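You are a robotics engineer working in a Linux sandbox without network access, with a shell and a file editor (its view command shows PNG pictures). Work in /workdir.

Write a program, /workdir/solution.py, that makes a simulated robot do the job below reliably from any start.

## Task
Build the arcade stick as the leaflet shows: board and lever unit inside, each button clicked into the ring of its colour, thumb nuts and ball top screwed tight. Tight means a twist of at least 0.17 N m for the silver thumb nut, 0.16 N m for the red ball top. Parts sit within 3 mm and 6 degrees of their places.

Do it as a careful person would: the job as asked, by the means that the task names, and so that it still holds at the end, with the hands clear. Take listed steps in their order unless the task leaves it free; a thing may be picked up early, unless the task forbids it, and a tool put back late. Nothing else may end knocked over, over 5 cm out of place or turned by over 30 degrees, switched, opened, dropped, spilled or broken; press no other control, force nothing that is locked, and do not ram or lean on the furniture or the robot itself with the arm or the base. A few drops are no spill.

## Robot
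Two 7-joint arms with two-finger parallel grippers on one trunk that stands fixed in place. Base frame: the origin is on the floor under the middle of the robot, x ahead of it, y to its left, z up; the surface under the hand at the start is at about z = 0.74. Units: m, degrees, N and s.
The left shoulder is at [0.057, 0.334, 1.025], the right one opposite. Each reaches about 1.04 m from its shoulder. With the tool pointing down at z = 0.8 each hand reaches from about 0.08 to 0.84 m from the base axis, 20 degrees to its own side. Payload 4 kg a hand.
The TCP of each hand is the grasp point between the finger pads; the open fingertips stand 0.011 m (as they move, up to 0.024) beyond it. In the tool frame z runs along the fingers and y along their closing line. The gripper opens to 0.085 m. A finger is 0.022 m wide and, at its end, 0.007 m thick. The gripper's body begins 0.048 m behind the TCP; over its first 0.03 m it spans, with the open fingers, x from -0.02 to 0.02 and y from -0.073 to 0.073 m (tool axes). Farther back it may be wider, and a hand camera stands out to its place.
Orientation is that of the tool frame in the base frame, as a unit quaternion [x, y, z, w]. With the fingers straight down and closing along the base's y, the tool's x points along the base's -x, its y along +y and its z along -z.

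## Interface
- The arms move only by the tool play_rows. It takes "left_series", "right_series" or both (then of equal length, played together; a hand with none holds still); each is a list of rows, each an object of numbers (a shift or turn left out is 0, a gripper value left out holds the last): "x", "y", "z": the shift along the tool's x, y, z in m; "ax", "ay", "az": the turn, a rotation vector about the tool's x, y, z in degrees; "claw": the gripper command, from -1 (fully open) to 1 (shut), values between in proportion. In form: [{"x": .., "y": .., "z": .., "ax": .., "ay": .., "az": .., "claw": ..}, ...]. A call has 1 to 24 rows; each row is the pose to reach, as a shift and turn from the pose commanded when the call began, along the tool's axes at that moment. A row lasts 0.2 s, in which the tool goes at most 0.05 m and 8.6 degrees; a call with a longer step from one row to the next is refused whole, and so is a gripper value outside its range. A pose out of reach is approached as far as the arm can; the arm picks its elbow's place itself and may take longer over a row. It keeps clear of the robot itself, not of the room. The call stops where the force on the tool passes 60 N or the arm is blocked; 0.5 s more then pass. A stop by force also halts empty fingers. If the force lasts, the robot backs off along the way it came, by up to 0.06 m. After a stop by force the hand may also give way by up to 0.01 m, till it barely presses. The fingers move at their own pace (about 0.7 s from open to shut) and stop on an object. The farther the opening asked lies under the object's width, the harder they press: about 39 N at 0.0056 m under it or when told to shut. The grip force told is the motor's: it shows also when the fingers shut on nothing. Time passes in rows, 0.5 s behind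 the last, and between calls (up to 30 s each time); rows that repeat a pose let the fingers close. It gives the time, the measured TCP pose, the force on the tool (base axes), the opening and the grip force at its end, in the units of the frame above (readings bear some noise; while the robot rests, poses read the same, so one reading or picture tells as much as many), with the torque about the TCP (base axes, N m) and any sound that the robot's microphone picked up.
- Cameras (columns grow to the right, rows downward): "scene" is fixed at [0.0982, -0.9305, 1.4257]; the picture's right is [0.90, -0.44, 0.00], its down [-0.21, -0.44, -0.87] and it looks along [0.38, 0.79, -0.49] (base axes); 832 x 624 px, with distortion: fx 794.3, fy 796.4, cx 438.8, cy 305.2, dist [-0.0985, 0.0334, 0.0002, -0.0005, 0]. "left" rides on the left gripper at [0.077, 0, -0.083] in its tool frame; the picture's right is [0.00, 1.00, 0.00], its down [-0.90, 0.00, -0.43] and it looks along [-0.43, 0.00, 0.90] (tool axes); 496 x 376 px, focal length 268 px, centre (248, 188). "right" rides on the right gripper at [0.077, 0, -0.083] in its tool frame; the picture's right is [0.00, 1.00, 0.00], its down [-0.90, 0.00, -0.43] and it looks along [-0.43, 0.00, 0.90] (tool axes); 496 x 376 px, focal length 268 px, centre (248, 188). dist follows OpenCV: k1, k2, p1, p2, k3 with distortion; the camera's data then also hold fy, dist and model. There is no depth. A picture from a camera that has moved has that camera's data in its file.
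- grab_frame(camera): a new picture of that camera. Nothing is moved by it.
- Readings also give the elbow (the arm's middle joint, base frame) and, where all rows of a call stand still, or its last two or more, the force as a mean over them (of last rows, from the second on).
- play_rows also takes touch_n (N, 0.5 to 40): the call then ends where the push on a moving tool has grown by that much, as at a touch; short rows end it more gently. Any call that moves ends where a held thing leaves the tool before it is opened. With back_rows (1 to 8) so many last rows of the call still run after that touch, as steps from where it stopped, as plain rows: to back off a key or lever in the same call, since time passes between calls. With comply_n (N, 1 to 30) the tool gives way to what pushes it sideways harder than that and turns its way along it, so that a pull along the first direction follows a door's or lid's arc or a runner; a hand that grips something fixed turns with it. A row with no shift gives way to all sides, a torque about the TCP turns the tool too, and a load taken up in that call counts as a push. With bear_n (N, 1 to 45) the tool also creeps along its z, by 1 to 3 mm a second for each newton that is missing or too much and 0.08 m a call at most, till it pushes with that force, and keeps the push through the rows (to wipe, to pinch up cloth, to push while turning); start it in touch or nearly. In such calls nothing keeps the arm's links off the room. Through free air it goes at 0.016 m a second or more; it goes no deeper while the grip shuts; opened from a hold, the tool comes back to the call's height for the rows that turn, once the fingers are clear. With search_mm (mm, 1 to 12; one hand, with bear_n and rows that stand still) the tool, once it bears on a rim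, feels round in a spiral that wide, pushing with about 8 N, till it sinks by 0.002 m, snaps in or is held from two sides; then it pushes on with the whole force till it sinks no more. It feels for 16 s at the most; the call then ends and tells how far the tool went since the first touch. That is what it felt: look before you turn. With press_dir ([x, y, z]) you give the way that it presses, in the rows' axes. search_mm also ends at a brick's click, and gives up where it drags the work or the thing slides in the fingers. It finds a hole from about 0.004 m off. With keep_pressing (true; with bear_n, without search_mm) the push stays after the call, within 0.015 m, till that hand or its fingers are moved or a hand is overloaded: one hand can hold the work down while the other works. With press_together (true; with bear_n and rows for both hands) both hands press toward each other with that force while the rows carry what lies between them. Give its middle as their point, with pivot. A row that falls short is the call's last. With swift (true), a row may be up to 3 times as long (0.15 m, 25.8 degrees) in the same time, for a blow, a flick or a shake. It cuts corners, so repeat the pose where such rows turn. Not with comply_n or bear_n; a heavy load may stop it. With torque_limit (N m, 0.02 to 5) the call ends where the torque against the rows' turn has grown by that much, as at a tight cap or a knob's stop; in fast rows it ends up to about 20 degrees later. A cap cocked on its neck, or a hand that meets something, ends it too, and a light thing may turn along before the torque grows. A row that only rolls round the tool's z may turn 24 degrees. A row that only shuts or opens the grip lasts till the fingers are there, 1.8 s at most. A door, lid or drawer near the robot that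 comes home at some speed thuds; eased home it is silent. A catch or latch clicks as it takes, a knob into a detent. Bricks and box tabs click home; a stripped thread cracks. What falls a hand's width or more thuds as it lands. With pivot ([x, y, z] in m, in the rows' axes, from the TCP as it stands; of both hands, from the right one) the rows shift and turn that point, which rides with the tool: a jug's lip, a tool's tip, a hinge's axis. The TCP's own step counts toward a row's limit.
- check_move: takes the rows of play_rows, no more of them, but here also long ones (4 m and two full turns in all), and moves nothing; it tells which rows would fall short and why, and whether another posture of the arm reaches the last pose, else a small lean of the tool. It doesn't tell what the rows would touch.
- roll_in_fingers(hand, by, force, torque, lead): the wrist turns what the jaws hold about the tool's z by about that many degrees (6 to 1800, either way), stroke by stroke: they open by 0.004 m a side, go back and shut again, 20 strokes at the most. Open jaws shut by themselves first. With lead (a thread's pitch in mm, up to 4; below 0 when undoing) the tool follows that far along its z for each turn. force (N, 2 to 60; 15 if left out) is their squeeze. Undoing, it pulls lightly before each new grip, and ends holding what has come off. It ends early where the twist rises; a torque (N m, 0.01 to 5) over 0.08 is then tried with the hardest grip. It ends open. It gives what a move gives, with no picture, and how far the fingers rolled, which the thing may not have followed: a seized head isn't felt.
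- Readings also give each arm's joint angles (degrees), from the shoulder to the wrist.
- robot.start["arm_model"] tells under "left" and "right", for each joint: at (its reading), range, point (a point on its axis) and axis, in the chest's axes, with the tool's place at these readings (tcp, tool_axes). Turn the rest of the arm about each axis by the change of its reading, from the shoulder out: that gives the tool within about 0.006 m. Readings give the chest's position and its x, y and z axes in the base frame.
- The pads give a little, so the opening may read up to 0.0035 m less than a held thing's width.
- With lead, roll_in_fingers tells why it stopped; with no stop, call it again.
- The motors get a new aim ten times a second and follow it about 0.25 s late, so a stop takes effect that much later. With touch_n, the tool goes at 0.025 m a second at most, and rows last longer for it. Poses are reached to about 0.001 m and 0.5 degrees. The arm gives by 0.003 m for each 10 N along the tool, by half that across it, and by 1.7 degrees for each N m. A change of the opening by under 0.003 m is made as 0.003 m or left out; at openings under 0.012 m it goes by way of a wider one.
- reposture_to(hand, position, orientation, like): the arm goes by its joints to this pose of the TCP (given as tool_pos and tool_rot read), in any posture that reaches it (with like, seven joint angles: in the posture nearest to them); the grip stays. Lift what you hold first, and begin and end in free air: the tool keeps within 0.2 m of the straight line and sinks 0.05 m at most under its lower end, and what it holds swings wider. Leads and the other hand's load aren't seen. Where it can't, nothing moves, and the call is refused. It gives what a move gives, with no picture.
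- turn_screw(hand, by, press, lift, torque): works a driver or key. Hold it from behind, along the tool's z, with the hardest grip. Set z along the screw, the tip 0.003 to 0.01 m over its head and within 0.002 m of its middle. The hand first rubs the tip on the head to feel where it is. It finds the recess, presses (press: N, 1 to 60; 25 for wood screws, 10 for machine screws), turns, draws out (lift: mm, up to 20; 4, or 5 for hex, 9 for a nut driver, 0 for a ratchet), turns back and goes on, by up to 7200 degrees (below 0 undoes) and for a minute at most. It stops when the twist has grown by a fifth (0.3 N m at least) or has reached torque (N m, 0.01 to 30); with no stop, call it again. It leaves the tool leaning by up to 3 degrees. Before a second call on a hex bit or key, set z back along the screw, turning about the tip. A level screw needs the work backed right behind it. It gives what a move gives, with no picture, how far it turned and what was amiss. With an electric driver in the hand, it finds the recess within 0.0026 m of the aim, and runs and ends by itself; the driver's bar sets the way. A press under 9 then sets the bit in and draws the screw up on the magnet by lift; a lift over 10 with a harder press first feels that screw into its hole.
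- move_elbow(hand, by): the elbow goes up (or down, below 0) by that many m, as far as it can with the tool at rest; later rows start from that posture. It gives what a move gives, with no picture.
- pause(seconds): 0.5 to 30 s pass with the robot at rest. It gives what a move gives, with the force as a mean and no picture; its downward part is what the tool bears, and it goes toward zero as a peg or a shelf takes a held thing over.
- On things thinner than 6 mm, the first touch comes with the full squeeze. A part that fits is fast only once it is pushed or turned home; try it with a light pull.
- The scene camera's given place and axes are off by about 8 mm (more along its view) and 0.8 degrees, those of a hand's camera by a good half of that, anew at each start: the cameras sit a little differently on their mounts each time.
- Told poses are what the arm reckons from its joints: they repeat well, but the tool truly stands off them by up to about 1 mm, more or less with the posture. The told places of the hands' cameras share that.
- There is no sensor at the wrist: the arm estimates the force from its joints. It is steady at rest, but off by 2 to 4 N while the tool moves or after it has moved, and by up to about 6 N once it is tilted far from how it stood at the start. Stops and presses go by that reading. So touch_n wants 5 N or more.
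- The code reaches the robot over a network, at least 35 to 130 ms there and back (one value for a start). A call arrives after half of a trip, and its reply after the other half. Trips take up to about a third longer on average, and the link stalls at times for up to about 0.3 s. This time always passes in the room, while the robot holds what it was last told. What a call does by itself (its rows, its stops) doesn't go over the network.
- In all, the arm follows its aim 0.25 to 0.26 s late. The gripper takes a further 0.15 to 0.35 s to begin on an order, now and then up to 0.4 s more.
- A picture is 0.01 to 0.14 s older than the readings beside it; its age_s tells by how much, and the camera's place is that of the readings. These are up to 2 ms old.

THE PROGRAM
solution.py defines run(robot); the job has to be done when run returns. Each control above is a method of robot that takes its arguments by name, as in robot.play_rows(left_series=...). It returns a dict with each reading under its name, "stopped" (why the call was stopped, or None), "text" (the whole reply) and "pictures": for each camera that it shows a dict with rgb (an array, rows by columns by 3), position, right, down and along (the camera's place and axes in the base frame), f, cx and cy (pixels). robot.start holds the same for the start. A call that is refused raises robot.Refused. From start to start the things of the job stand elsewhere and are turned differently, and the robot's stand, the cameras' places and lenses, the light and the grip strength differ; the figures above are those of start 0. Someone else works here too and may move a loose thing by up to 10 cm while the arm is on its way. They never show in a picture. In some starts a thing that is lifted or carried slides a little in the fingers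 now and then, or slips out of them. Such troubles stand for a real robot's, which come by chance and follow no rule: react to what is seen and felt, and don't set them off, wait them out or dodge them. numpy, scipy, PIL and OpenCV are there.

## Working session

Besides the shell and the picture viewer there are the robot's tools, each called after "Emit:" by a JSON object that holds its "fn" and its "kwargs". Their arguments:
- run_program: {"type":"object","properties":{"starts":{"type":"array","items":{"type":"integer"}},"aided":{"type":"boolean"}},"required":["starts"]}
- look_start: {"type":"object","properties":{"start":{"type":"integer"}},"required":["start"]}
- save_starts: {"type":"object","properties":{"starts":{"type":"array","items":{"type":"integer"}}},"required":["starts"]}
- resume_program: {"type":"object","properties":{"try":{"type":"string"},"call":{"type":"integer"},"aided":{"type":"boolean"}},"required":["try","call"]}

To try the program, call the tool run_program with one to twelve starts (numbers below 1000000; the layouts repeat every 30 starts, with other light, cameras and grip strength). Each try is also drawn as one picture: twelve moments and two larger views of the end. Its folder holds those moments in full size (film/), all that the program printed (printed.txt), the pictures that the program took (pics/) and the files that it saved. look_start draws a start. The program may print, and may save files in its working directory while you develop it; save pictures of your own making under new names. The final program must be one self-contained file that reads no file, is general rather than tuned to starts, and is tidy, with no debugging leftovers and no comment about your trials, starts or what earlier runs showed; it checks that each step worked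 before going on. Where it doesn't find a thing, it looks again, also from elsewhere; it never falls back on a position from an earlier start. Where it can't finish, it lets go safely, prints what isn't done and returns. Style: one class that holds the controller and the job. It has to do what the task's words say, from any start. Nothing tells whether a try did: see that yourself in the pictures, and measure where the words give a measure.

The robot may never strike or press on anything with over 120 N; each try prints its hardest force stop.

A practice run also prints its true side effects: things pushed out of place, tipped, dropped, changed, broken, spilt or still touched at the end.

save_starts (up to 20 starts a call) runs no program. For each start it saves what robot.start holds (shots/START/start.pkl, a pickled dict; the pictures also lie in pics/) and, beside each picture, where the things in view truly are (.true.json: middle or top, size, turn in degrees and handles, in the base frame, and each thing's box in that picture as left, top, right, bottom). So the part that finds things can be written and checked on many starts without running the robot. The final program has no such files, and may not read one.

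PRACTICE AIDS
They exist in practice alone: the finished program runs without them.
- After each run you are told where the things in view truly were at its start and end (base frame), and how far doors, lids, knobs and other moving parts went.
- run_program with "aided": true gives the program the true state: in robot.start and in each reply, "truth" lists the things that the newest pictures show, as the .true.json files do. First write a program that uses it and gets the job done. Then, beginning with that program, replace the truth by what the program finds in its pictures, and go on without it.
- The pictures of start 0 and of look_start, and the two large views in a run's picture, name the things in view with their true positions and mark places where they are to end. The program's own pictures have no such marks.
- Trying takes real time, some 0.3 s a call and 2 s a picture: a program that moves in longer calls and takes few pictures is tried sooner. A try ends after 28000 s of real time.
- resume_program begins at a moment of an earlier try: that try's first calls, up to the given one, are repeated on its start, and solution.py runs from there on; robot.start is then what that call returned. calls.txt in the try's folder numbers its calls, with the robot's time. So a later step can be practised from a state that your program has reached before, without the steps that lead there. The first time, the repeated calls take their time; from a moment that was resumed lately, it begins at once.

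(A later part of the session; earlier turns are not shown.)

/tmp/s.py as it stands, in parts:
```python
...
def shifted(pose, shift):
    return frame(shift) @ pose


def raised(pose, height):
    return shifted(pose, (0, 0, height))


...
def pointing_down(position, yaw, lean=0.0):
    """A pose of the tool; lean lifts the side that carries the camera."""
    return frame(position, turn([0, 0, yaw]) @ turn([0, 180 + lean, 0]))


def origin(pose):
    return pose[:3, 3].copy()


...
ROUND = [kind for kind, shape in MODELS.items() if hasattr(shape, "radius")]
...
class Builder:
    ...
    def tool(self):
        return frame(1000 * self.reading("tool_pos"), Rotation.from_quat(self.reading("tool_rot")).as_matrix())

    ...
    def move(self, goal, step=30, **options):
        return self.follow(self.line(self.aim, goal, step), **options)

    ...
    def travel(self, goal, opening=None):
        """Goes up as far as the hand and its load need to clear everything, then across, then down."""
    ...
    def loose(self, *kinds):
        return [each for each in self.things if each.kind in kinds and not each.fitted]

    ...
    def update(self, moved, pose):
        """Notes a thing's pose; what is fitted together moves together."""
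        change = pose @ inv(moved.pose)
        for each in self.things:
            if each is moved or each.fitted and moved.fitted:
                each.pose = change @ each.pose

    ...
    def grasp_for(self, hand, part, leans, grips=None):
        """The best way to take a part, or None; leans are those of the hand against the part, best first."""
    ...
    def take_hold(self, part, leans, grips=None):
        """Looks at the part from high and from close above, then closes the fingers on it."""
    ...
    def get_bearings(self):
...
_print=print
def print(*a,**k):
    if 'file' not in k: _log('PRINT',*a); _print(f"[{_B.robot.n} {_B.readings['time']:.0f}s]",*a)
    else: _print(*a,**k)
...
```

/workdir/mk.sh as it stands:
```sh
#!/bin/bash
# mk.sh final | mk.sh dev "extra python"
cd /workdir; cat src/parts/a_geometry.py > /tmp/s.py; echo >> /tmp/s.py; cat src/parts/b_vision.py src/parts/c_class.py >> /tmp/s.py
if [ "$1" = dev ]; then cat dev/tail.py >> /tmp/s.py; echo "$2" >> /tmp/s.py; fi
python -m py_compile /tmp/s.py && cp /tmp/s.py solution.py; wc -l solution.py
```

View /workdir/v/a.png

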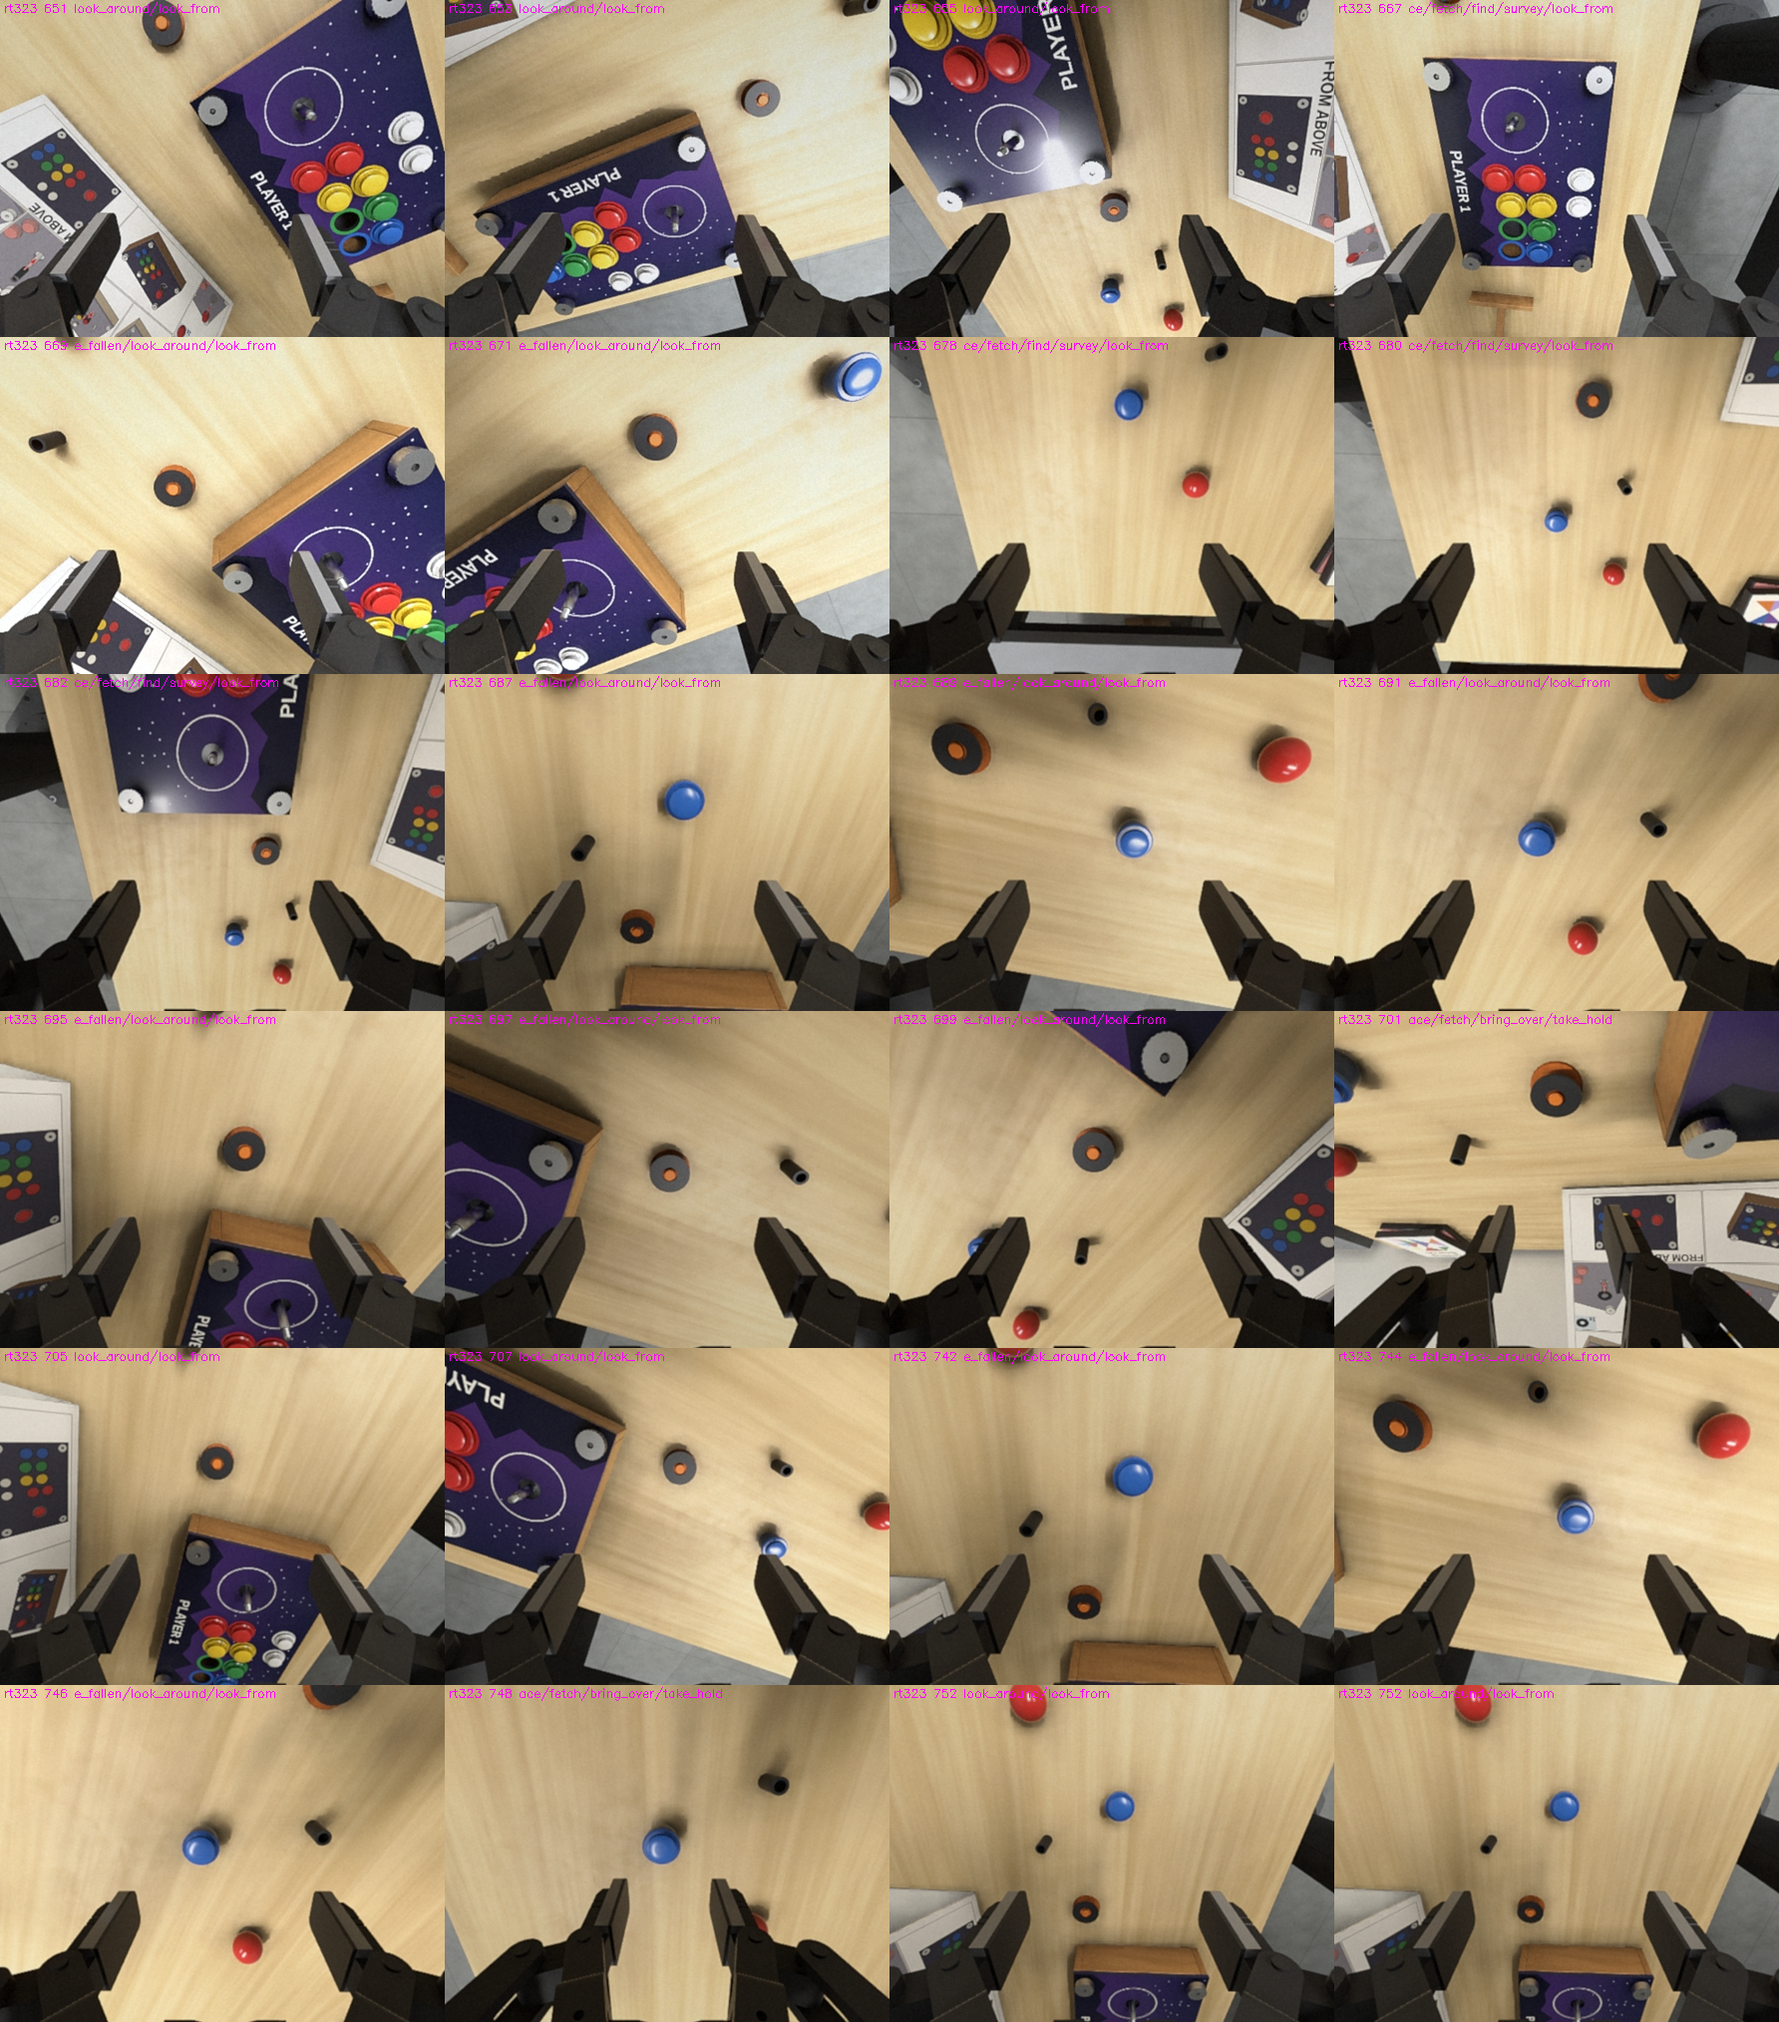

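```bash
cd /workdir; cat dev/drop2.py; grep -l "slipped" runs/*/log.txt | while read f; do grep -B1 "PRINT Trying again: the .* slipped" $f | grep -v '^--' | cut -c1-150 | paste - - | awk -v f=$f '{print substr(f,6,14), $0}' ; done | grep -v -E "^0(1|20|21)" | cut -c1-260 | head -60
```

```text
# induced drops
import random as _random
class Dev(Dev):
    drop_in=None
    def follow(s,poses,opening=None,**o):
        if s.drop_in is None or not s.held or 'travel' not in _stack(): return super().follow(poses,opening,**o)
        if s.drop_in>=min(len(poses),19): 
            s.drop_in=max(0,s.drop_in-len(poses))
            if 'rise' in _stack(): return super().follow(poses,opening,**o)
            s.drop_in=min(len(poses),19)-1
        k,s.drop_in=s.drop_in,None
        steps=[inv(s.aim)@p for p in (poses+3*poses[-1:])[:k+4]]
        rows=[dict(zip(("x","y","z","ax","ay","az"),[*(origin(t)/1000).tolist(),*turn_of(t).tolist()]),**({'claw':max(-1,1-2*(s.held.grip.width+_random.uniform(3.5,8))/85)} if i>=k else {})) for i,t in enumerate(steps)]
        s.readings.update(s.robot.play_rows(**{f"{s.hand}_series":rows})); s.aim=s.tool(); _log('DROP',s.held.part.kind,'row',k,'of',len(poses))
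        s.set_fingers(0)

DROPS={}
class Dev(Dev):
    todo=0
    def wanted(s,kind): return sum(step[0]==kind for step in _ALL)-sum(e.kind==kind and e.fitted for e in s.things)-s.__dict__.setdefault('lost',[]).count(kind)
    def insert(s,*a):
        if s.todo: s.todo-=1; s.drop_in=_random.randint(1,12)
        return super().insert(*a)
    def note_fallen(s,kind,views):
        super().note_fallen(kind,views); t=s.things[-1]
        _log('FALLEN',kind,*((origin(t.pose).round(),f'tilt {tilt_of(t.pose):.0f}',t.fallen) if t.kind==kind and t.quality==2 else ('none',)),[(x['centre'],x['tilt']) for x in s.readings.get('truth') or [] if norm(np.array(x['centre'])*1000-origin(t.pose))<30 and t.quality==2])
    def survey(s,hand,roll=0):
        if roll==85: raise LookupError('enough')
        return super().survey(hand,roll)
    def do_step(s,*step):
        k=_ALL.index(step); _random.seed(int(1e4*s.tool()[0,3])); s.todo=int(_random.random()+DROPS.get(k,0)); n=s.todo; t=s.readings['time']
        try: super().do_step(*step); n and _log('RESULT ok',step[0],round(s.readings['time']-t))
        except LookupError as e:
            _log('RESULT FAIL',step[0],e)
            if k<3 or k==17: raise
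            s.lost.append(step[0]); s.knocks=0; s.sought=None
            if s.held: s.withdraw()
            for t in s.things: t.fitted|=t.fallen and t.kind in ROUND; 
_print=lambda *a,_p=_print,**k: _p(*a,**k) if 'file' in k else None
class _Proxy(_Proxy):
    def __init__(s,r,n=0):
        super().__init__(r,n)
        if r.start['time']>1: s.start=dict(r.start); s.home=_pickle.load(open('/workdir/shots/0/start.pkl','rb'))
class Dev(Dev):
    def build(s):
        s.robot.start.update(vars(s.robot).get('home',{})); super().build()
022_start60/lo 33 65s l place/insert/travel/rise/move 3 [542.8 485.2 845. ] y-122 l0 e [ 0.2 -0.2  0.9] F [0.1 0.3 1.2] Tz 0.01 w30.0 g2 J-52 STOP stopped in row 3 (	33 65s PRINT Trying again: the board slipped out of the fingers.
023_start114/l 136 197s l set_down/travel 10 [447.2 203.1 838.5] y160 l1 e [ 4.9 -0.9 45.4] F [ 1.  -0.3 -0.7] Tz 0.03 w0.0 g33 J-1 heard: thud STOP stopped in row 9	136 197s PRINT Trying again: the nut slipped out of the fingers.
024_start133/l 36 67s l set_down/travel 17 [637.8 701.4 822.6] y-24 l1 e [ 0.  -2.2 16.2] F [-1.7 -1.5 -0.6] Tz 0.06 w0.0 g34 J-112 STOP stopped in row 16 (left hand	36 67s PRINT Trying again: the board slipped out of the fingers.
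025_start161/l 479 847s l place/insert/travel/rise/move 4 [ 662.5 -147.   876.2] y120 l15 e [ 0.4  0.4 -1.1] F [1.9 0.5 0.4] Tz 0.0 w0.0 g30 J30 STOP stopped in row 	479 847s PRINT Trying again: the yellow button slipped out of the fingers.
025_start177/l 34 68s l place/insert/travel 14 [570.3 228.3 843.7] y122 l0 e [-67.1  75.6  15.4] F [1.  0.1 3.2] Tz 0.0 w33.1 g1 J44 STOP stopped in row 8 (left hand	34 68s PRINT Trying again: the board slipped out of the fingers.
027_start31/lo 35 66s l place/insert/travel/rise/move 3 [580.4 540.9 858.9] y98 l0 e [-0.6  0.  -6.1] F [ 0.7 -0.7 -0.5] Tz 0.07 w0.0 g35 J80 STOP stopped in row 3 (	35 66s PRINT Trying again: the panel slipped out of the fingers.
027_start38/lo 36 67s l place/insert/travel 11 [640.9 425.2 865.9] y88 l0 e [  5.3 181.7   0.5] F [-1.9 -1.7  2.1] Tz 0.02 w0.0 g34 J90 STOP stopped in row 5 (left h	36 67s PRINT Trying again: the panel slipped out of the fingers.
028_start41/lo 35 66s l place/insert/insert/travel 15 [496.  559.7 868.3] y-123 l0 e [-104.9  200.3   22.4] F [0.8 1.4 1.4] Tz 0.01 w0.0 g19 J-10 STOP stopped in row	35 66s PRINT Trying again: the lever slipped out of the fingers.
028_start41/lo 102 162s l place/insert/insert/travel/rise/move/set_fingers 1 [410.7 248.8 878. ] y90 l0 e [0. 0. 0.] F [ 0.7 -0.4  1.2] Tz -0.03 w0.0 g40 J77	102 162s PRINT Trying again: the nut slipped out of the fingers.
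028_start41/lo 182 330s l place/insert/insert/travel/rise/move/set_fingers 1 [544.  -16.5 878.5] y-80 l0 e [0. 0. 0.] F [0.  0.8 0. ] Tz 0.06 w0.0 g36 J-109	182 330s PRINT Trying again: the white button slipped out of the fingers.
028_start41/lo 228 406s l place/insert/insert/travel/rise/move/set_fingers 1 [420.7  18.7 879.3] y-140 l0 e [ 0.   0.1 -1. ] F [-0.2  0.2  1. ] Tz 0.05 w0.0 g37 J-50	228 406s PRINT Trying again: the red button slipped out of the fingers.
028_start41/lo 279 486s l place/insert/insert/travel/set_fingers 1 [582.   82.  874.4] y-101 l0 e [0.  0.2 0. ] F [ 0.5 -0.1  1.3] Tz 0.06 w0.0 g39 J-74	279 486s PRINT Trying again: the yellow button slipped out of the fingers.
028_start41/lo 345 588s l place/insert/insert/travel/rise/move/set_fingers 1 [653.5  90.2 882.3] y-110 l0 e [ 0.   0.  -0.3] F [-1.6  0.9  0.8] Tz 0.03 w0.0 g39 J-68	345 588s PRINT Trying again: the washer slipped out of the fingers.
028_start50/lo 97 160s l place/insert/insert/travel/set_fingers 1 [616.  316.8 878.2] y169 l0 e [0. 0. 0.] F [-3.1 -1.3  0.2] Tz 0.05 w0.0 g30 J17	97 160s PRINT Trying again: the nut slipped out of the fingers.
028_start50/lo 196 364s l place/insert/insert/travel/rise/move/set_fingers 1 [ 583.1 -236.8  876.3] y150 l15 e [0. 0. 0.] F [-1.5  1.2  1.3] Tz 0.02 w0.0 g32 J-10	196 364s PRINT Trying again: the white button slipped out of the fingers.
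028_start50/lo 300 584s l place/insert/insert/travel/set_fingers 1 [544.8 123.7 877.7] y53 l0 e [ 0.1  0.3 -0.1] F [-0.9 -1.7  0.6] Tz 0.05 w0.0 g32 J106	300 584s PRINT Trying again: the red button slipped out of the fingers.
028_start50/lo 408 781s l place/insert/insert/travel/set_fingers 1 [583.3 156.1 878.2] y79 l0 e [0.  0.  0.1] F [-2.2  0.1  0. ] Tz 0.15 w0.0 g29 J88	408 781s PRINT Trying again: the yellow button slipped out of the fingers.
028_start51/lo 79 125s l place/insert/insert/travel/set_fingers 1 [558.1 373.8 878.5] y164 l0 e [-0.1 -0.3  0.3] F [0.2 0.8 1.6] Tz 0.02 w0.0 g34 J38	79 125s PRINT Trying again: the nut slipped out of the fingers.
028_start51/lo 175 322s l place/insert/insert/travel/set_fingers 1 [581.4 205.1 878.8] y-62 l0 e [ 0.  -0.1  0. ] F [-0.9  0.6  1.7] Tz 0.09 w0.0 g30 J-96	175 322s PRINT Trying again: the white button slipped out of the fingers.
028_start51/lo 339 613s l place/fetch/bring_over/set_down/travel/rise/move 2 [617.1  11.7 823. ] y172 l8 e [-0.  -0.4 -0.3] F [-0.4  2.2  2.3] Tz -0.04 w0.0 g30 J-40	339 613s PRINT Trying again: the white button slipped out of the fingers.
028_start51/lo 389 702s l place/insert/insert/travel/set_fingers 1 [486.9 212.  878.1] y-162 l0 e [-0.3 -0.3  0.1] F [1.1 0.2 2.4] Tz -0.21 w0.0 g31 J-152	389 702s PRINT Trying again: the red button slipped out of the fingers.
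028_start55/lo 78 119s l place/insert/insert/travel/set_fingers 1 [515.6 303.4 877.8] y103 l0 e [-0.9  0.2  0.2] F [-1.1  0.7 -0.7] Tz 0.02 w0.0 g36 J55	78 119s PRINT Trying again: the nut slipped out of the fingers.
028_start55/lo 204 356s l place/insert/insert/travel/set_fingers 1 [561.  209.9 878.3] y-156 l0 e [-0.1  0.   0. ] F [-0.8  0.1 -1.3] Tz -0.01 w0.0 g38 J-166	204 356s PRINT Trying again: the red button slipped out of the fingers.
028_start55/lo 261 468s l place/insert/insert/travel/set_fingers 1 [532.6 100.6 877.5] y-158 l0 e [ 0.  -0.1  0.1] F [-1.6 -0.1 -0.5] Tz 0.14 w0.0 g25 J-175	261 468s PRINT Trying again: the yellow button slipped out of the fingers.
029_start50/lo 77 121s l place/insert/insert/travel/rise/move/set_fingers 1 [395.6 283.7 878.9] y160 l0 e [ 0.5 -0.1 -0.6] F [-1.4 -1.5 -1.8] Tz -0.02 w0.0 g30 J11	77 121s PRINT Trying again: the nut slipped out of the fingers.
029_start50/lo 161 298s l place/insert/insert/travel/set_fingers 1 [614.1  90.8 878.2] y180 l15 e [0.2 0.8 0.1] F [-2.6 -2.2 -1.5] Tz 0.18 w0.0 g28 J-8	161 298s PRINT Trying again: the white button slipped out of the fingers.
029_start50/lo 261 494s l place/insert/insert/travel/rise/move/set_fingers 1 [ 477.7 -146.4  878.9] y90 l0 e [ 0.  -0.1  0. ] F [-1.6 -0.9  1.6] Tz 0.1 w0.0 g29 J34	261 494s PRINT Trying again: the red button slipped out of the fingers.
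029_start50/lo 321 594s l place/insert/insert/travel/rise/move/set_fingers 1 [388.6 210.4 878.3] y-130 l0 e [ 0.   0.  -0.1] F [-0.8 -0.3  0.7] Tz -0.02 w0.0 g29 J-8	321 594s PRINT Trying again: the yellow button slipped out of the fingers.
029_start50/lo 404 740s l place/insert/insert/travel/set_fingers 1 [558.9 146.5 883.7] y-62 l0 e [ 0.8 -0.4 -0.3] F [-2.6 -2.9  0.8] Tz 0.13 w0.0 g31 J-127	404 740s PRINT Trying again: the washer slipped out of the fingers.
029_start50/lo 623 1146s l place/insert/insert/travel/set_fingers 1 [569.2 193.2 902. ] y94 l0 e [ 0.1  0.4 -0.7] F [-0.5 -1.6  1. ] Tz 0.08 w0.0 g32 J70	623 1146s PRINT Trying again: the ball slipped out of the fingers.
029_start51/lo 79 125s l place/insert/insert/travel/set_fingers 1 [558.7 374.3 878.1] y164 l0 e [0.  0.  0.1] F [0.3 1.2 2.3] Tz 0.19 w0.0 g34 J37	79 125s PRINT Trying again: the nut slipped out of the fingers.
029_start51/lo 207 356s l place/insert/insert/travel/rise/move/set_fingers 1 [557.3  67.5 878.8] y-100 l0 e [0. 0. 0.] F [2.2 2.  0.4] Tz -0.09 w0.0 g30 J-80	207 356s PRINT Trying again: the white button slipped out of the fingers.
029_start51/lo 290 533s l place/insert/insert/travel/set_fingers 1 [531.7 266.9 878.3] y-103 l0 e [0. 0. 0.] F [0.3 2.7 1.4] Tz -0.02 w0.0 g34 J-50	290 533s PRINT Trying again: the red button slipped out of the fingers.
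029_start51/lo 765 1185s l place/insert/insert/travel/rise/move/set_fingers 1 [ 466.7 -105.7  878.5] y30 l0 e [0.1 0.  0.1] F [0.2 0.8 0.5] Tz -0.01 w0.0 g32 J111	765 1185s PRINT Trying again: the yellow button slipped out of the fingers.
029_start51/lo 826 1289s l place/insert/insert/travel/set_fingers 1 [552.9  79.6 900.3] y-154 l15 e [ 0.2  0.2 -0.2] F [0.3 2.1 1.5] Tz -0.16 w0.0 g34 J-34	826 1289s PRINT Trying again: the cover slipped out of the fingers.
029_start51/lo 872 1366s l place/insert/insert/travel/set_fingers 1 [523.7 196.5 882. ] y-118 l0 e [-0.3 -0.7 -0.4] F [0.8 0.1 0.9] Tz -0.1 w0.0 g34 J-43	872 1366s PRINT Trying again: the washer slipped out of the fingers.
029_start51/lo 969 1541s l place/insert/insert/travel/rise/move/set_fingers 1 [369.3 294.6 902.2] y-138 l16 e [0. 0. 0.] F [-1.9  0.2  3.4] Tz 0.03 w0.0 g34 J9	969 1541s PRINT Trying again: the ball slipped out of the fingers.
029_start55/lo 78 119s l place/insert/insert/travel/set_fingers 1 [514.8 304.3 877.7] y103 l0 e [-0.1  0.   0. ] F [-0.8 -0.5 -0.3] Tz 0.05 w0.0 g38 J55	78 119s PRINT Trying again: the nut slipped out of the fingers.
029_start55/lo 294 568s l place/fetch/bring_over/set_down/travel 11 [389.8 286.4 837. ] y-90 l33 e [  2.3 -38.   24. ] F [-0.3 -1.8 -1.6] Tz -0.07 w0.0 g34 J-134 STO	294 568s PRINT Trying again: the nut slipped out of the fingers.
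029_start55/lo 377 747s l place/insert/insert/travel/set_fingers 1 [647.5 178.4 878.6] y-67 l0 e [ 0.  -0.1  0. ] F [-1.2  0.8  0. ] Tz 0.0 w0.0 g36 J-101	377 747s PRINT Trying again: the white button slipped out of the fingers.
029_start55/lo 424 818s l place/insert/insert/travel/set_fingers 1 [592.8 208.2 878.6] y-85 l0 e [0. 0. 0.] F [-0.3  0.5 -1.3] Tz 0.02 w0.0 g36 J-78	424 818s PRINT Trying again: the red button slipped out of the fingers.
029_start55/lo 503 956s l place/insert/insert/travel/set_fingers 1 [610.6 170.3 878.3] y145 l0 e [ 0.   0.4 -0.1] F [-1.3  0.6 -0.7] Tz 0.01 w0.0 g27 J10	503 956s PRINT Trying again: the yellow button slipped out of the fingers.
029_start55/lo 547 1022s l place/insert/insert/travel/rise/move 5 [ 577.1 -300.2  902.5] y120 l20 e [-0.  -0.1  2.1] F [-0.4  0.1 -0.5] Tz -0.07 w0.0 g38 J9 STOP sto	547 1022s PRINT Trying again: the cover slipped out of the fingers.
029_start55/lo 575 1075s r place/fetch/bring_over/set_down/travel/set_fingers 1 [ 521.  -158.5  839.9] y114 l5 e [0. 0. 0.] F [0.6 0.5 0.1] Tz 0.03 w0.0 g38 J-82	575 1075s PRINT Trying again: the cover slipped out of the fingers.
029_start55/lo 664 1236s l place/insert/insert/travel/set_fingers 1 [572.6 277.9 882.4] y115 l5 e [0. 0. 0.] F [-1.4 -0.5 -1.8] Tz 0.06 w0.0 g35 J56	664 1236s PRINT Trying again: the washer slipped out of the fingers.
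029_start58/lo 103 164s l place/insert/insert/travel/set_fingers 1 [552.  297.1 877.9] y91 l0 e [ 0.   0.  -0.1] F [1.9 0.3 0.3] Tz 0.04 w0.0 g29 J61	103 164s PRINT Trying again: the nut slipped out of the fingers.
029_start58/lo 183 331s l place/insert/insert/travel/rise/move/set_fingers 1 [387.8 158.4 877.7] y-70 l0 e [-0.2  0.4  0.3] F [2.1 0.  2.1] Tz -0.06 w0.0 g30 J-95	183 331s PRINT Trying again: the white button slipped out of the fingers.
029_start58/lo 293 546s l place/insert/insert/travel/set_fingers 1 [550.1 198.7 877.8] y-117 l0 e [0.  0.  0.1] F [ 2.1 -0.8 -0.1] Tz 0.01 w0.0 g27 J-77	293 546s PRINT Trying again: the red button slipped out of the fingers.
029_start58/lo 394 742s l place/insert/insert/travel/rise/move/set_fingers 1 [ 390.6 -260.2  877.4] y-140 l0 e [0.  0.  0.1] F [1.2 1.6 0.3] Tz 0.07 w0.0 g23 J-99	394 742s PRINT Trying again: the yellow button slipped out of the fingers.
029_start58/lo 455 843s l place/insert/insert/travel/rise/move/set_fingers 1 [393.1  25.6 902.3] y-120 l0 e [0. 0. 0.] F [0.2 1.6 0.1] Tz 0.03 w0.0 g31 J-96	455 843s PRINT Trying again: the cover slipped out of the fingers.
029_start58/lo 502 918s l place/insert/insert/travel/set_fingers 1 [556.  302.2 881.9] y-63 l0 e [ 0.   0.  -0.1] F [2.4 0.1 0.2] Tz 0.17 w0.0 g28 J-98	502 918s PRINT Trying again: the washer slipped out of the fingers.
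030_start36/lo 35 71s l place/insert/insert/travel/set_fingers 1 [647.9 223.3 827.8] y-91 l1 e [-0.1  0.   0. ] F [-1.8  0.8  0.4] Tz 0.07 w0.0 g36 J-116	35 71s PRINT Trying again: the board slipped out of the fingers.
030_start36/lo 62 123s l place/insert/insert/travel/set_fingers 1 [626.6 253.2 828.1] y-174 l3 e [0.  0.  0.1] F [-1.7  0.9  0.3] Tz 0.12 w0.0 g36 J-44	62 123s PRINT Trying again: the board slipped out of the fingers.
030_start36/lo 88 171s l place/insert/insert/travel/set_fingers 1 [632.1 241.  828.2] y-120 l6 e [-0.2 -0.3 -0.4] F [-1.2  0.5 -0.4] Tz 0.05 w0.0 g36 J-96	88 171s PRINT Trying again: the board slipped out of the fingers.
030_start36/lo 115 221s l place/insert/insert/travel/set_fingers 1 [666.4 223.2 831.2] y-91 l1 e [0.  0.  0.1] F [-2.1 -1.   1.6] Tz 0.12 w0.0 g37 J-113	115 221s PRINT Trying again: the board slipped out of the fingers.
030_start36/lo 164 297s l place/insert/insert/travel/set_fingers 1 [612.3 384.  868.1] y-176 l1 e [-0.4 -0.1  0.1] F [-0.5  0.1  1.1] Tz -0.15 w0.0 g35 J-27	164 297s PRINT Trying again: the lever slipped out of the fingers.
030_start36/lo 211 367s l place/insert/insert/travel/set_fingers 1 [619.  280.5 866.4] y89 l0 e [-0.5  0.1  0. ] F [-1.5  0.1  0.2] Tz -0.1 w0.0 g36 J51	211 367s PRINT Trying again: the panel slipped out of the fingers.
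030_start37/lo 36 70s l place/insert/insert/travel/set_fingers 1 [603.6 180.2 845. ] y-82 l1 e [-0.3  1.  -0.2] F [ 1.  -1.5  0.3] Tz -0.06 w0.0 g35 J-86	36 70s PRINT Trying again: the board slipped out of the fingers.
030_start37/lo 63 119s l place/insert/insert/travel/set_fingers 1 [657.6 137.  845.8] y-89 l0 e [ 0.7 -0.1  1.3] F [-1.2 -0.6  0.3] Tz -0.07 w0.0 g35 J-84	63 119s PRINT Trying again: the board slipped out of the fingers.
030_start37/lo 90 170s l place/insert/insert/travel/set_fingers 1 [638.5 118.4 828.2] y-88 l0 e [0. 0. 0.] F [-0.9 -1.1 -0.7] Tz 0.01 w0.0 g33 J-82	90 170s PRINT Trying again: the board slipped out of the fingers.
```

```bash
cd /workdir && cat > dev/t61.py <<'E'
import glob,re,os
tot=0
for d in sorted(glob.glob('/workdir/runs/0*_start*')):
    if int(os.path.basename(d)[:3])<21 or not os.path.exists(d+'/log.txt'): continue
    L=open(d+'/log.txt').read().split('\n')
    if any(' DROP ' in l for l in L) or not any('STEP 0' in l for l in L): continue
    steps=[l for l in L if ' STEP ' in l]; 
    tot+=1
    for i,l in enumerate(L):
        if 'PRINT' in l and ('slipped' in l or 'slid in' in l or 'askew' in l):
            j=i-1
            while 'FIT' in L[j] or 'PRINT' in L[j]: j-=1
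            p=L[j].split()
            print(os.path.basename(d),l.split('again:')[-1][:44],'|',p[3][-28:],re.search(r'\[.*?\]',L[j]).group(0),'|',len(steps),'OK' if any('is built' in x for x in L) else 'FAIL')
print(tot)
E
python dev/t61.py
```

```text
021_start0  the washer sits askew in the fingers. | place/insert/travel [649.4 327.1 881.4] | 8 FAIL
021_start0  the washer sits askew in the fingers. | place/insert/ease_in/move [649.4 326.5 822.4] | 8 FAIL
021_start0  the washer sits askew in the fingers. | /fetch/take_hold/set_fingers [692.7 -16.4 772.8] | 8 FAIL
021_start0  the washer sits askew in the fingers. | place/insert/ease_in/move [649.8 326.1 821.8] | 8 FAIL
021_start0  the washer sits askew in the fingers. | place/insert/ease_in/move [650.8 327.  821.6] | 8 FAIL
021_start34  the cover slid in the fingers. | place/insert/travel [596.2  39.2 911.1] | 8 FAIL
021_start34  the washer sits askew in the fingers. | place/insert/ease_in/move [592.8  39.7 821.9] | 8 FAIL
021_start34  the washer sits askew in the fingers. | place/insert/ease_in/move [592.9  40.  821.8] | 8 FAIL
022_start60  the board slipped out of the fingers. | lace/insert/travel/rise/move [542.8 485.2 845. ] | 10 OK
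022_start63  the washer slid in the fingers. | place/insert/travel [643.6 241.5 882.6] | 10 OK
022_start74  the yellow button slid in the fingers. | place/insert/ease_in/move [618.5 105.4 828.1] | 7 FAIL
023_start100  the nut slid in the fingers. | place/insert/travel [581.  348.8 878.7] | 7 FAIL
023_start105  the nut slid in the fingers. | place/insert/travel [512.1 141.8 870.2] | 4 FAIL
023_start105  the nut slid in the fingers. | place/insert/travel [465.8 156.9 876.8] | 4 FAIL
023_start114  the nut slid in the fingers. | place/insert/travel [668.1 230.3 870.5] | 4 FAIL
023_start114  the nut slipped out of the fingers. | set_down/travel [447.2 203.1 838.5] | 4 FAIL
023_start97  the nut slid in the fingers. | place/insert/travel [527.9  48.6 878.4] | 20 OK
023_start97  the nut slid in the fingers. | place/insert/travel [528.8  47.5 878.8] | 20 OK
023_start97  the nut slid in the fingers. | place/insert/travel [529.1 294.4 878.3] | 20 OK
024_start122  the washer slid in the fingers. | place/insert/travel [590.2 334.5 883. ] | 20 OK
024_start133  the board slipped out of the fingers. | set_down/travel [637.8 701.4 822.6] | 1 FAIL
024_start146  the nut sits askew in the fingers. | /fetch/take_hold/set_fingers [475.6  94.8 768.2] | 20 OK
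024_start146  the nut sits askew in the fingers. | /fetch/take_hold/set_fingers [475.   96.2 767.5] | 20 OK
024_start146  the nut sits askew in the fingers. | /fetch/take_hold/set_fingers [475.   95.7 767.8] | 20 OK
025_start161  the yellow button slipped out of the finger | lace/insert/travel/rise/move [ 662.5 -147.   876.2] | 15 FAIL
025_start161  the yellow button sits askew in the fingers | /fetch/take_hold/set_fingers [632.1 -83.7 778.7] | 15 FAIL
025_start177  the board slipped out of the fingers. | place/insert/travel [570.3 228.3 843.7] | 20 OK
034_start184  the panel slipped out of the fingers. | lace/insert/travel/rise/move [626.9 474.1 864.5] | 20 OK
034_start200  the board slipped out of the fingers. | lace/insert/travel/rise/move [580.4 139.1 832.8] | 1 FAIL
034_start200  the board slipped out of the fingers. | ck/set_aside/set_down/travel [549.9 206.4 848.7] | 1 FAIL
040_start218  the lever slipped out of the fingers. | lace/insert/travel/rise/move [472.6 589.3 867.6] | 20 OK
040_start224  the panel slipped out of the fingers. | place/insert/travel [626.6 263.  876.3] | 20 OK
040_start224  the nut sits askew in the fingers. | place/insert/travel [681.1 256.  878.6] | 20 OK
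040_start224  the nut slipped out of the fingers. | place/insert/travel [503.2 307.8 878.8] | 20 OK
040_start224  the blue button slid in the fingers. | place/insert/travel [567.2  30.3 877.3] | 20 OK
042_start238  the nut slipped out of the fingers. | place/insert/travel [490.9 265.3 877.3] | 20 OK
042_start238  the white button slid in the fingers. | place/insert/travel [626.5 189.2 877. ] | 20 OK
043_start215  the lever sits askew in the fingers. | place/insert/travel [693.9 264.2 846.5] | 3 FAIL
044_start215  the green button slid in the fingers. | place/insert/travel [667.8 128.9 877.2] | 20 OK
044_start215  the green button slipped out of the fingers | put_back/set_down/travel [ 489.5 -259.4  819.8] | 20 OK
044_start240  the board slipped out of the fingers. | place/insert/travel [631.1 286.8 844.2] | 20 OK
044_start242  the white button slipped out of the fingers | lace/insert/travel/rise/move [555.2  46.1 876.7] | 20 OK
044_start244  the nut sits askew in the fingers. | place/insert/travel [659.9 241.  878.4] | 20 OK
044_start245  the nut slid in the fingers. | place/insert/travel [565.4  84.5 877.8] | 20 OK
044_start249  the green button slid in the fingers. | place/insert/travel [545.9 195.  878.7] | 20 OK
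045_start259  the nut slipped out of the fingers. | lace/insert/travel/rise/move [425.1 249.5 852.6] | 20 OK
045_start259  the nut slipped out of the fingers. | place/insert/travel [480.7 195.5 878.8] | 20 OK
045_start292  the board slipped out of the fingers. | place/insert/travel [669.3 228.6 833.2] | 20 OK
047_start215  the nut slid in the fingers. | place/insert/travel [725.1  72.7 878.3] | 20 OK
047_start215  the nut sits askew in the fingers. | ce/fetch/take_hold/rise/move [528.8 322.4 812.8] | 20 OK
048_start215  the blue button slipped out of the fingers. | place/insert/travel [583.7  63.1 877.7] | 20 OK
050_start304  the blue button slipped out of the fingers. | lace/insert/travel/rise/move [ 407.6 -239.4  867.5] | 20 OK
050_start304  the ball sits askew in the fingers. | place/insert/travel [589.1  40.  898.4] | 20 OK
050_start307  the lever slipped out of the fingers. | lace/insert/travel/rise/move [480.3 544.7 868.6] | 17 FAIL
050_start307  the red button slid in the fingers. | place/insert/travel [615.  179.1 877.4] | 17 FAIL
050_start307  the yellow button slipped out of the finger | place/insert/travel [732.5 204.4 877.4] | 17 FAIL
050_start307  the blue button slid in the fingers. | place/insert/travel [582.4  59.6 877.6] | 17 FAIL
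050_start308  the red button slipped out of the fingers. | lace/insert/travel/rise/move [496.3 117.  878.7] | 14 FAIL
050_start311  the board slipped out of the fingers. | lace/insert/travel/rise/move [444.  480.3 845.1] | 20 OK
050_start311  the lever slipped out of the fingers. | place/insert/travel [600.9 359.8 846.1] | 20 OK
050_start311  the nut slipped out of the fingers. | lace/insert/travel/rise/move [694.6  19.4 844.1] | 20 OK
053_start323  the green button slipped out of the fingers | place/insert/travel [727.4  35.5 877.8] | 16 FAIL
137
```

```bash
cd /workdir && cat > dev/t62.py <<'E'
import glob,re,os
for d in sorted(glob.glob('/workdir/runs/0*_start*')):
    if int(os.path.basename(d)[:3])<39 or not os.path.exists(d+'/log.txt'): continue
    L=open(d+'/log.txt').read().split('\n')
    if any(' DROP ' in l for l in L) or not any('STEP 0' in l for l in L): continue
    for i,l in enumerate(L):
        if 'PRINT' in l and 'slipped' in l and ('button' in l or 'nut' in l):
            print(os.path.basename(d),l[-50:]); print('   ',L[i-1][:260])
            for x in L[i+1:]:
                if 'FIT' in x and 'take_hold/confirm' in x: print('   ',x[:200]); break
E
python dev/t62.py
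```

```text
040_start224  Trying again: the nut slipped out of the fingers.
    198 322s l place/insert/travel 21 [503.2 307.8 878.8] y-111 l0 e [-177.6   51.7    0.1] F [ 0.5 -1.5 -0.5] Tz 0.09 w0.0 g37 J-58 heard: thud STOP stopped in row 4 (left hand): the held thing left the tool; the commanded pose is now the measured one
    216 360s   FIT place/fetch/bring_over/take_hold/confirm d [-0.05  0.12  0.  ] r [-0. -0. -0.] at [502.66 292.05 753.  ] yaw -178.17 n 83 sup 0.90
042_start238  Trying again: the nut slipped out of the fingers.
    99 153s l place/insert/travel 10 [490.9 265.3 877.3] y87 l1 e [-154.2  -75.5   -0.5] F [0.7 0.9 0.4] Tz 0.12 w0.0 g40 J75 heard: thud STOP stopped in row 4 (left hand): the held thing left the tool; the commanded pose is now the measured one
    119 191s   FIT place/fetch/take_hold/confirm d [ 0.01 -0.03  0.  ] r [0. 0. 0.] at [414.26 271.36 740.  ] yaw -0.00 n 84 sup 0.95
044_start215 gain: the green button slipped out of the fingers.
    969 1911s l put_back/set_down/travel 15 [ 489.5 -259.4  819.8] y130 l5 e [ 0.  -0.5  0.8] F [-0.5 -0.3  3.6] Tz -0.05 w24.6 g46 J-13
    999 1978s   FIT place/fetch/bring_over/take_hold/confirm d [-1.7  -0.24  0.  ] r [-0.  0.  0.] at [602.19 -86.32 756.65] yaw -109.99 n 86 sup 0.73
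044_start242 gain: the white button slipped out of the fingers.
    388 776s l place/insert/travel/rise/move 4 [555.2  46.1 876.7] y60 l0 e [-0.9  0.3 -1.6] F [ 2.3 -0.5 -0.4] Tz 0.2 w0.0 g22 J86 STOP stopped in row 4 (left hand): the held thing left the tool; the commanded pose is now the measured one
    405 813s   FIT place/fetch/bring_over/take_hold/confirm d [0.62 0.16 0.  ] r [ 0.  0. -0.] at [579.23  94.58 770.04] yaw -0.49 n 78 sup 0.91
045_start259  Trying again: the nut slipped out of the fingers.
    139 209s l place/insert/travel/rise/move 4 [425.1 249.5 852.6] y130 l0 e [ -0.2  -0.2 -25.3] F [ 0.2  0.6 -0.4] Tz 0.05 w0.0 g35 J42 STOP stopped in row 4 (left hand): the held thing left the tool; the commanded pose is now the measured one
    159 249s   FIT place/fetch/take_hold/confirm d [-0.37  0.04  0.  ] r [0. 0. 0.] at [425.46 249.83 740.  ] yaw -0.00 n 84 sup 1.00
045_start259  Trying again: the nut slipped out of the fingers.
    334 653s l place/insert/travel 6 [480.7 195.5 878.8] y-168 l0 e [-16.8 -41.7   0.4] F [-1.3 -0.6  1.5] Tz 0.23 w0.0 g37 J7 heard: thud STOP stopped in row 3 (left hand): the held thing left the tool; the commanded pose is now the measured one
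    352 696s   FIT place/fetch/bring_over/take_hold/confirm d [-0.49  0.15  0.  ] r [0. 0. 0.] at [453.77 150.12 752.43] yaw -36.25 n 84 sup 0.82
048_start215 again: the blue button slipped out of the fingers.
    503 927s l place/insert/travel 8 [583.7  63.1 877.7] y-144 l0 e [-78.2 -27.8  -0.4] F [-0.4 -1.1  2.8] Tz -0.05 w0.0 g32 J-51 heard: thud STOP stopped in row 4 (left hand): the held thing left the tool; the commanded pose is now the measured one
    524 978s   FIT place/fetch/bring_over/take_hold/confirm d [-0.22  2.49  0.  ] r [ 0. -0.  0.] at [651.76 -80.92 752.47] yaw -110.50 n 20 sup 0.25
050_start304 again: the blue button slipped out of the fingers.
    493 883s l place/insert/travel/rise/move 4 [ 407.6 -239.4  867.5] y90 l0 e [  1.    0.2 -11.2] F [3.3 0.1 0.3] Tz -0.05 w0.0 g33 J33 STOP stopped in row 4 (left hand): the held thing left the tool; the commanded pose is now the measured one
    513 932s   FIT place/fetch/bring_over/take_hold/confirm d [ 1.07 -0.28  0.  ] r [ 0.  0. -0.] at [ 385.86 -140.56  754.56] yaw -67.15 n 82 sup 0.89
050_start307 ain: the yellow button slipped out of the fingers.
    717 1244s l place/insert/travel 7 [732.5 204.4 877.4] y167 l5 e [143.3  63.7  -0.2] F [ 0.5 -0.1 -1.6] Tz -0.1 w0.0 g38 J19 heard: thud STOP stopped in row 1 (left hand): the held thing left the tool; the commanded pose is now the measured one
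    736 1286s   FIT place/fetch/bring_over/take_hold/confirm d [ 0.19 -0.27  0.  ] r [ 0. -0.  0.] at [780.58 249.22 758.12] yaw -80.02 n 82 sup 0.79
050_start308  again: the red button slipped out of the fingers.
    478 854s l place/insert/travel/rise/move 4 [496.3 117.  878.7] y170 l0 e [-0.1 -0.6  0.5] F [ 0.4 -1.4 -1. ] Tz 0.06 w0.0 g28 J-4 heard: thud STOP stopped in row 4 (left hand): the held thing left the tool; the commanded pose is now the measured one
050_start311  Trying again: the nut slipped out of the fingers.
    344 696s l place/insert/travel/rise/move 4 [694.6  19.4 844.1] y-80 l0 e [  1.    0.8 -33.9] F [ 1.4  0.7 -0.1] Tz -0.03 w0.0 g31 J-114 STOP stopped in row 3 (left hand): the held thing left the tool; the commanded pose is now the measured one
    365 740s   FIT place/fetch/take_hold/confirm d [0.12 0.05 0.  ] r [0. 0. 0.] at [694.54  18.34 740.  ] yaw -0.00 n 84 sup 0.96
053_start323 gain: the green button slipped out of the fingers.
    648 1168s l place/insert/travel 16 [727.4  35.5 877.8] y118 l20 e [ 101.9 -186.6    0.8] F [-0.8 -1.5  0.9] Tz 0.0 w7.1 g1 J51 heard: thud STOP stopped in row 5 (left hand): the held thing left the tool; the commanded pose is now the measured one
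    701 1277s   FIT place/fetch/bring_over/take_hold/confirm d [ 2.12 -0.23  0.  ] r [-0. -0.  0.] at [699.92 -66.39 759.95] yaw -10.31 n 41 sup 0.12
```

```bash
cd /workdir && cat > dev/drop3.py <<'E'
import random as _random
class Dev(Dev):
    def truth(s):
        r=s.robot.grab_frame(camera='scene'); return [t for t in r['truth'] if 'button' in t['name']]
    def build(s):
        s.get_bearings()
        k=0
        for t in s.truth():
            c=np.array(t['centre'])*1000
            part=min(s.loose(*ROUND),key=lambda p:norm(origin(p.pose)[:2]-c[:2]))
            if not s.grasp_for('left',part,[0,5,10,15,20]): continue
            try: s.take_hold(part,[0,5,10,15,20])
            except RuntimeError as e: s.held=None; continue
            k+=1; h=(47,100)[(k+int(c[0]))%2]
            s.move(raised(s.aim,h))
            d=np.array([600,-130,0])-origin(s.aim)*(1,1,0); d/=norm(d)
            poses=[shifted(s.aim,d*38*i) for i in range(1,6)]
            steps=[inv(s.aim)@p for p in poses]
            rows=[dict(zip(("x","y","z","ax","ay","az"),[*(origin(t)/1000).tolist(),0,0,0]),claw=1-2*45/85) for t in steps[:4]]
            at=origin(s.aim)+d*70
            s.readings.update(s.robot.play_rows(left_series=rows)); s.aim=s.tool(); s.held=None; s.things=[e for e in s.things if e is not part]
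            s.travel(pointing_down((450,350,970),120),85); s.robot.pause(seconds=5)
            known=[origin(p.pose)[:2] for p in s.loose(*ROUND)]+s.__dict__.setdefault('gone',[])
            new=[u for u in s.truth() if u['name']==t['name'] and min(norm(np.array(u['centre'][:2])*1000-q) for q in known)>12]
            for u in new: s.gone.append(np.array(u['centre'][:2])*1000)
            _print(h,[(round(norm(np.array(u['centre'][:2])*1000-at[:2])),u['tilt']) for u in new],end='; ')
E
./mk.sh dev "$(cat dev/drop3.py)"
```

```text
1503 solution.py
```

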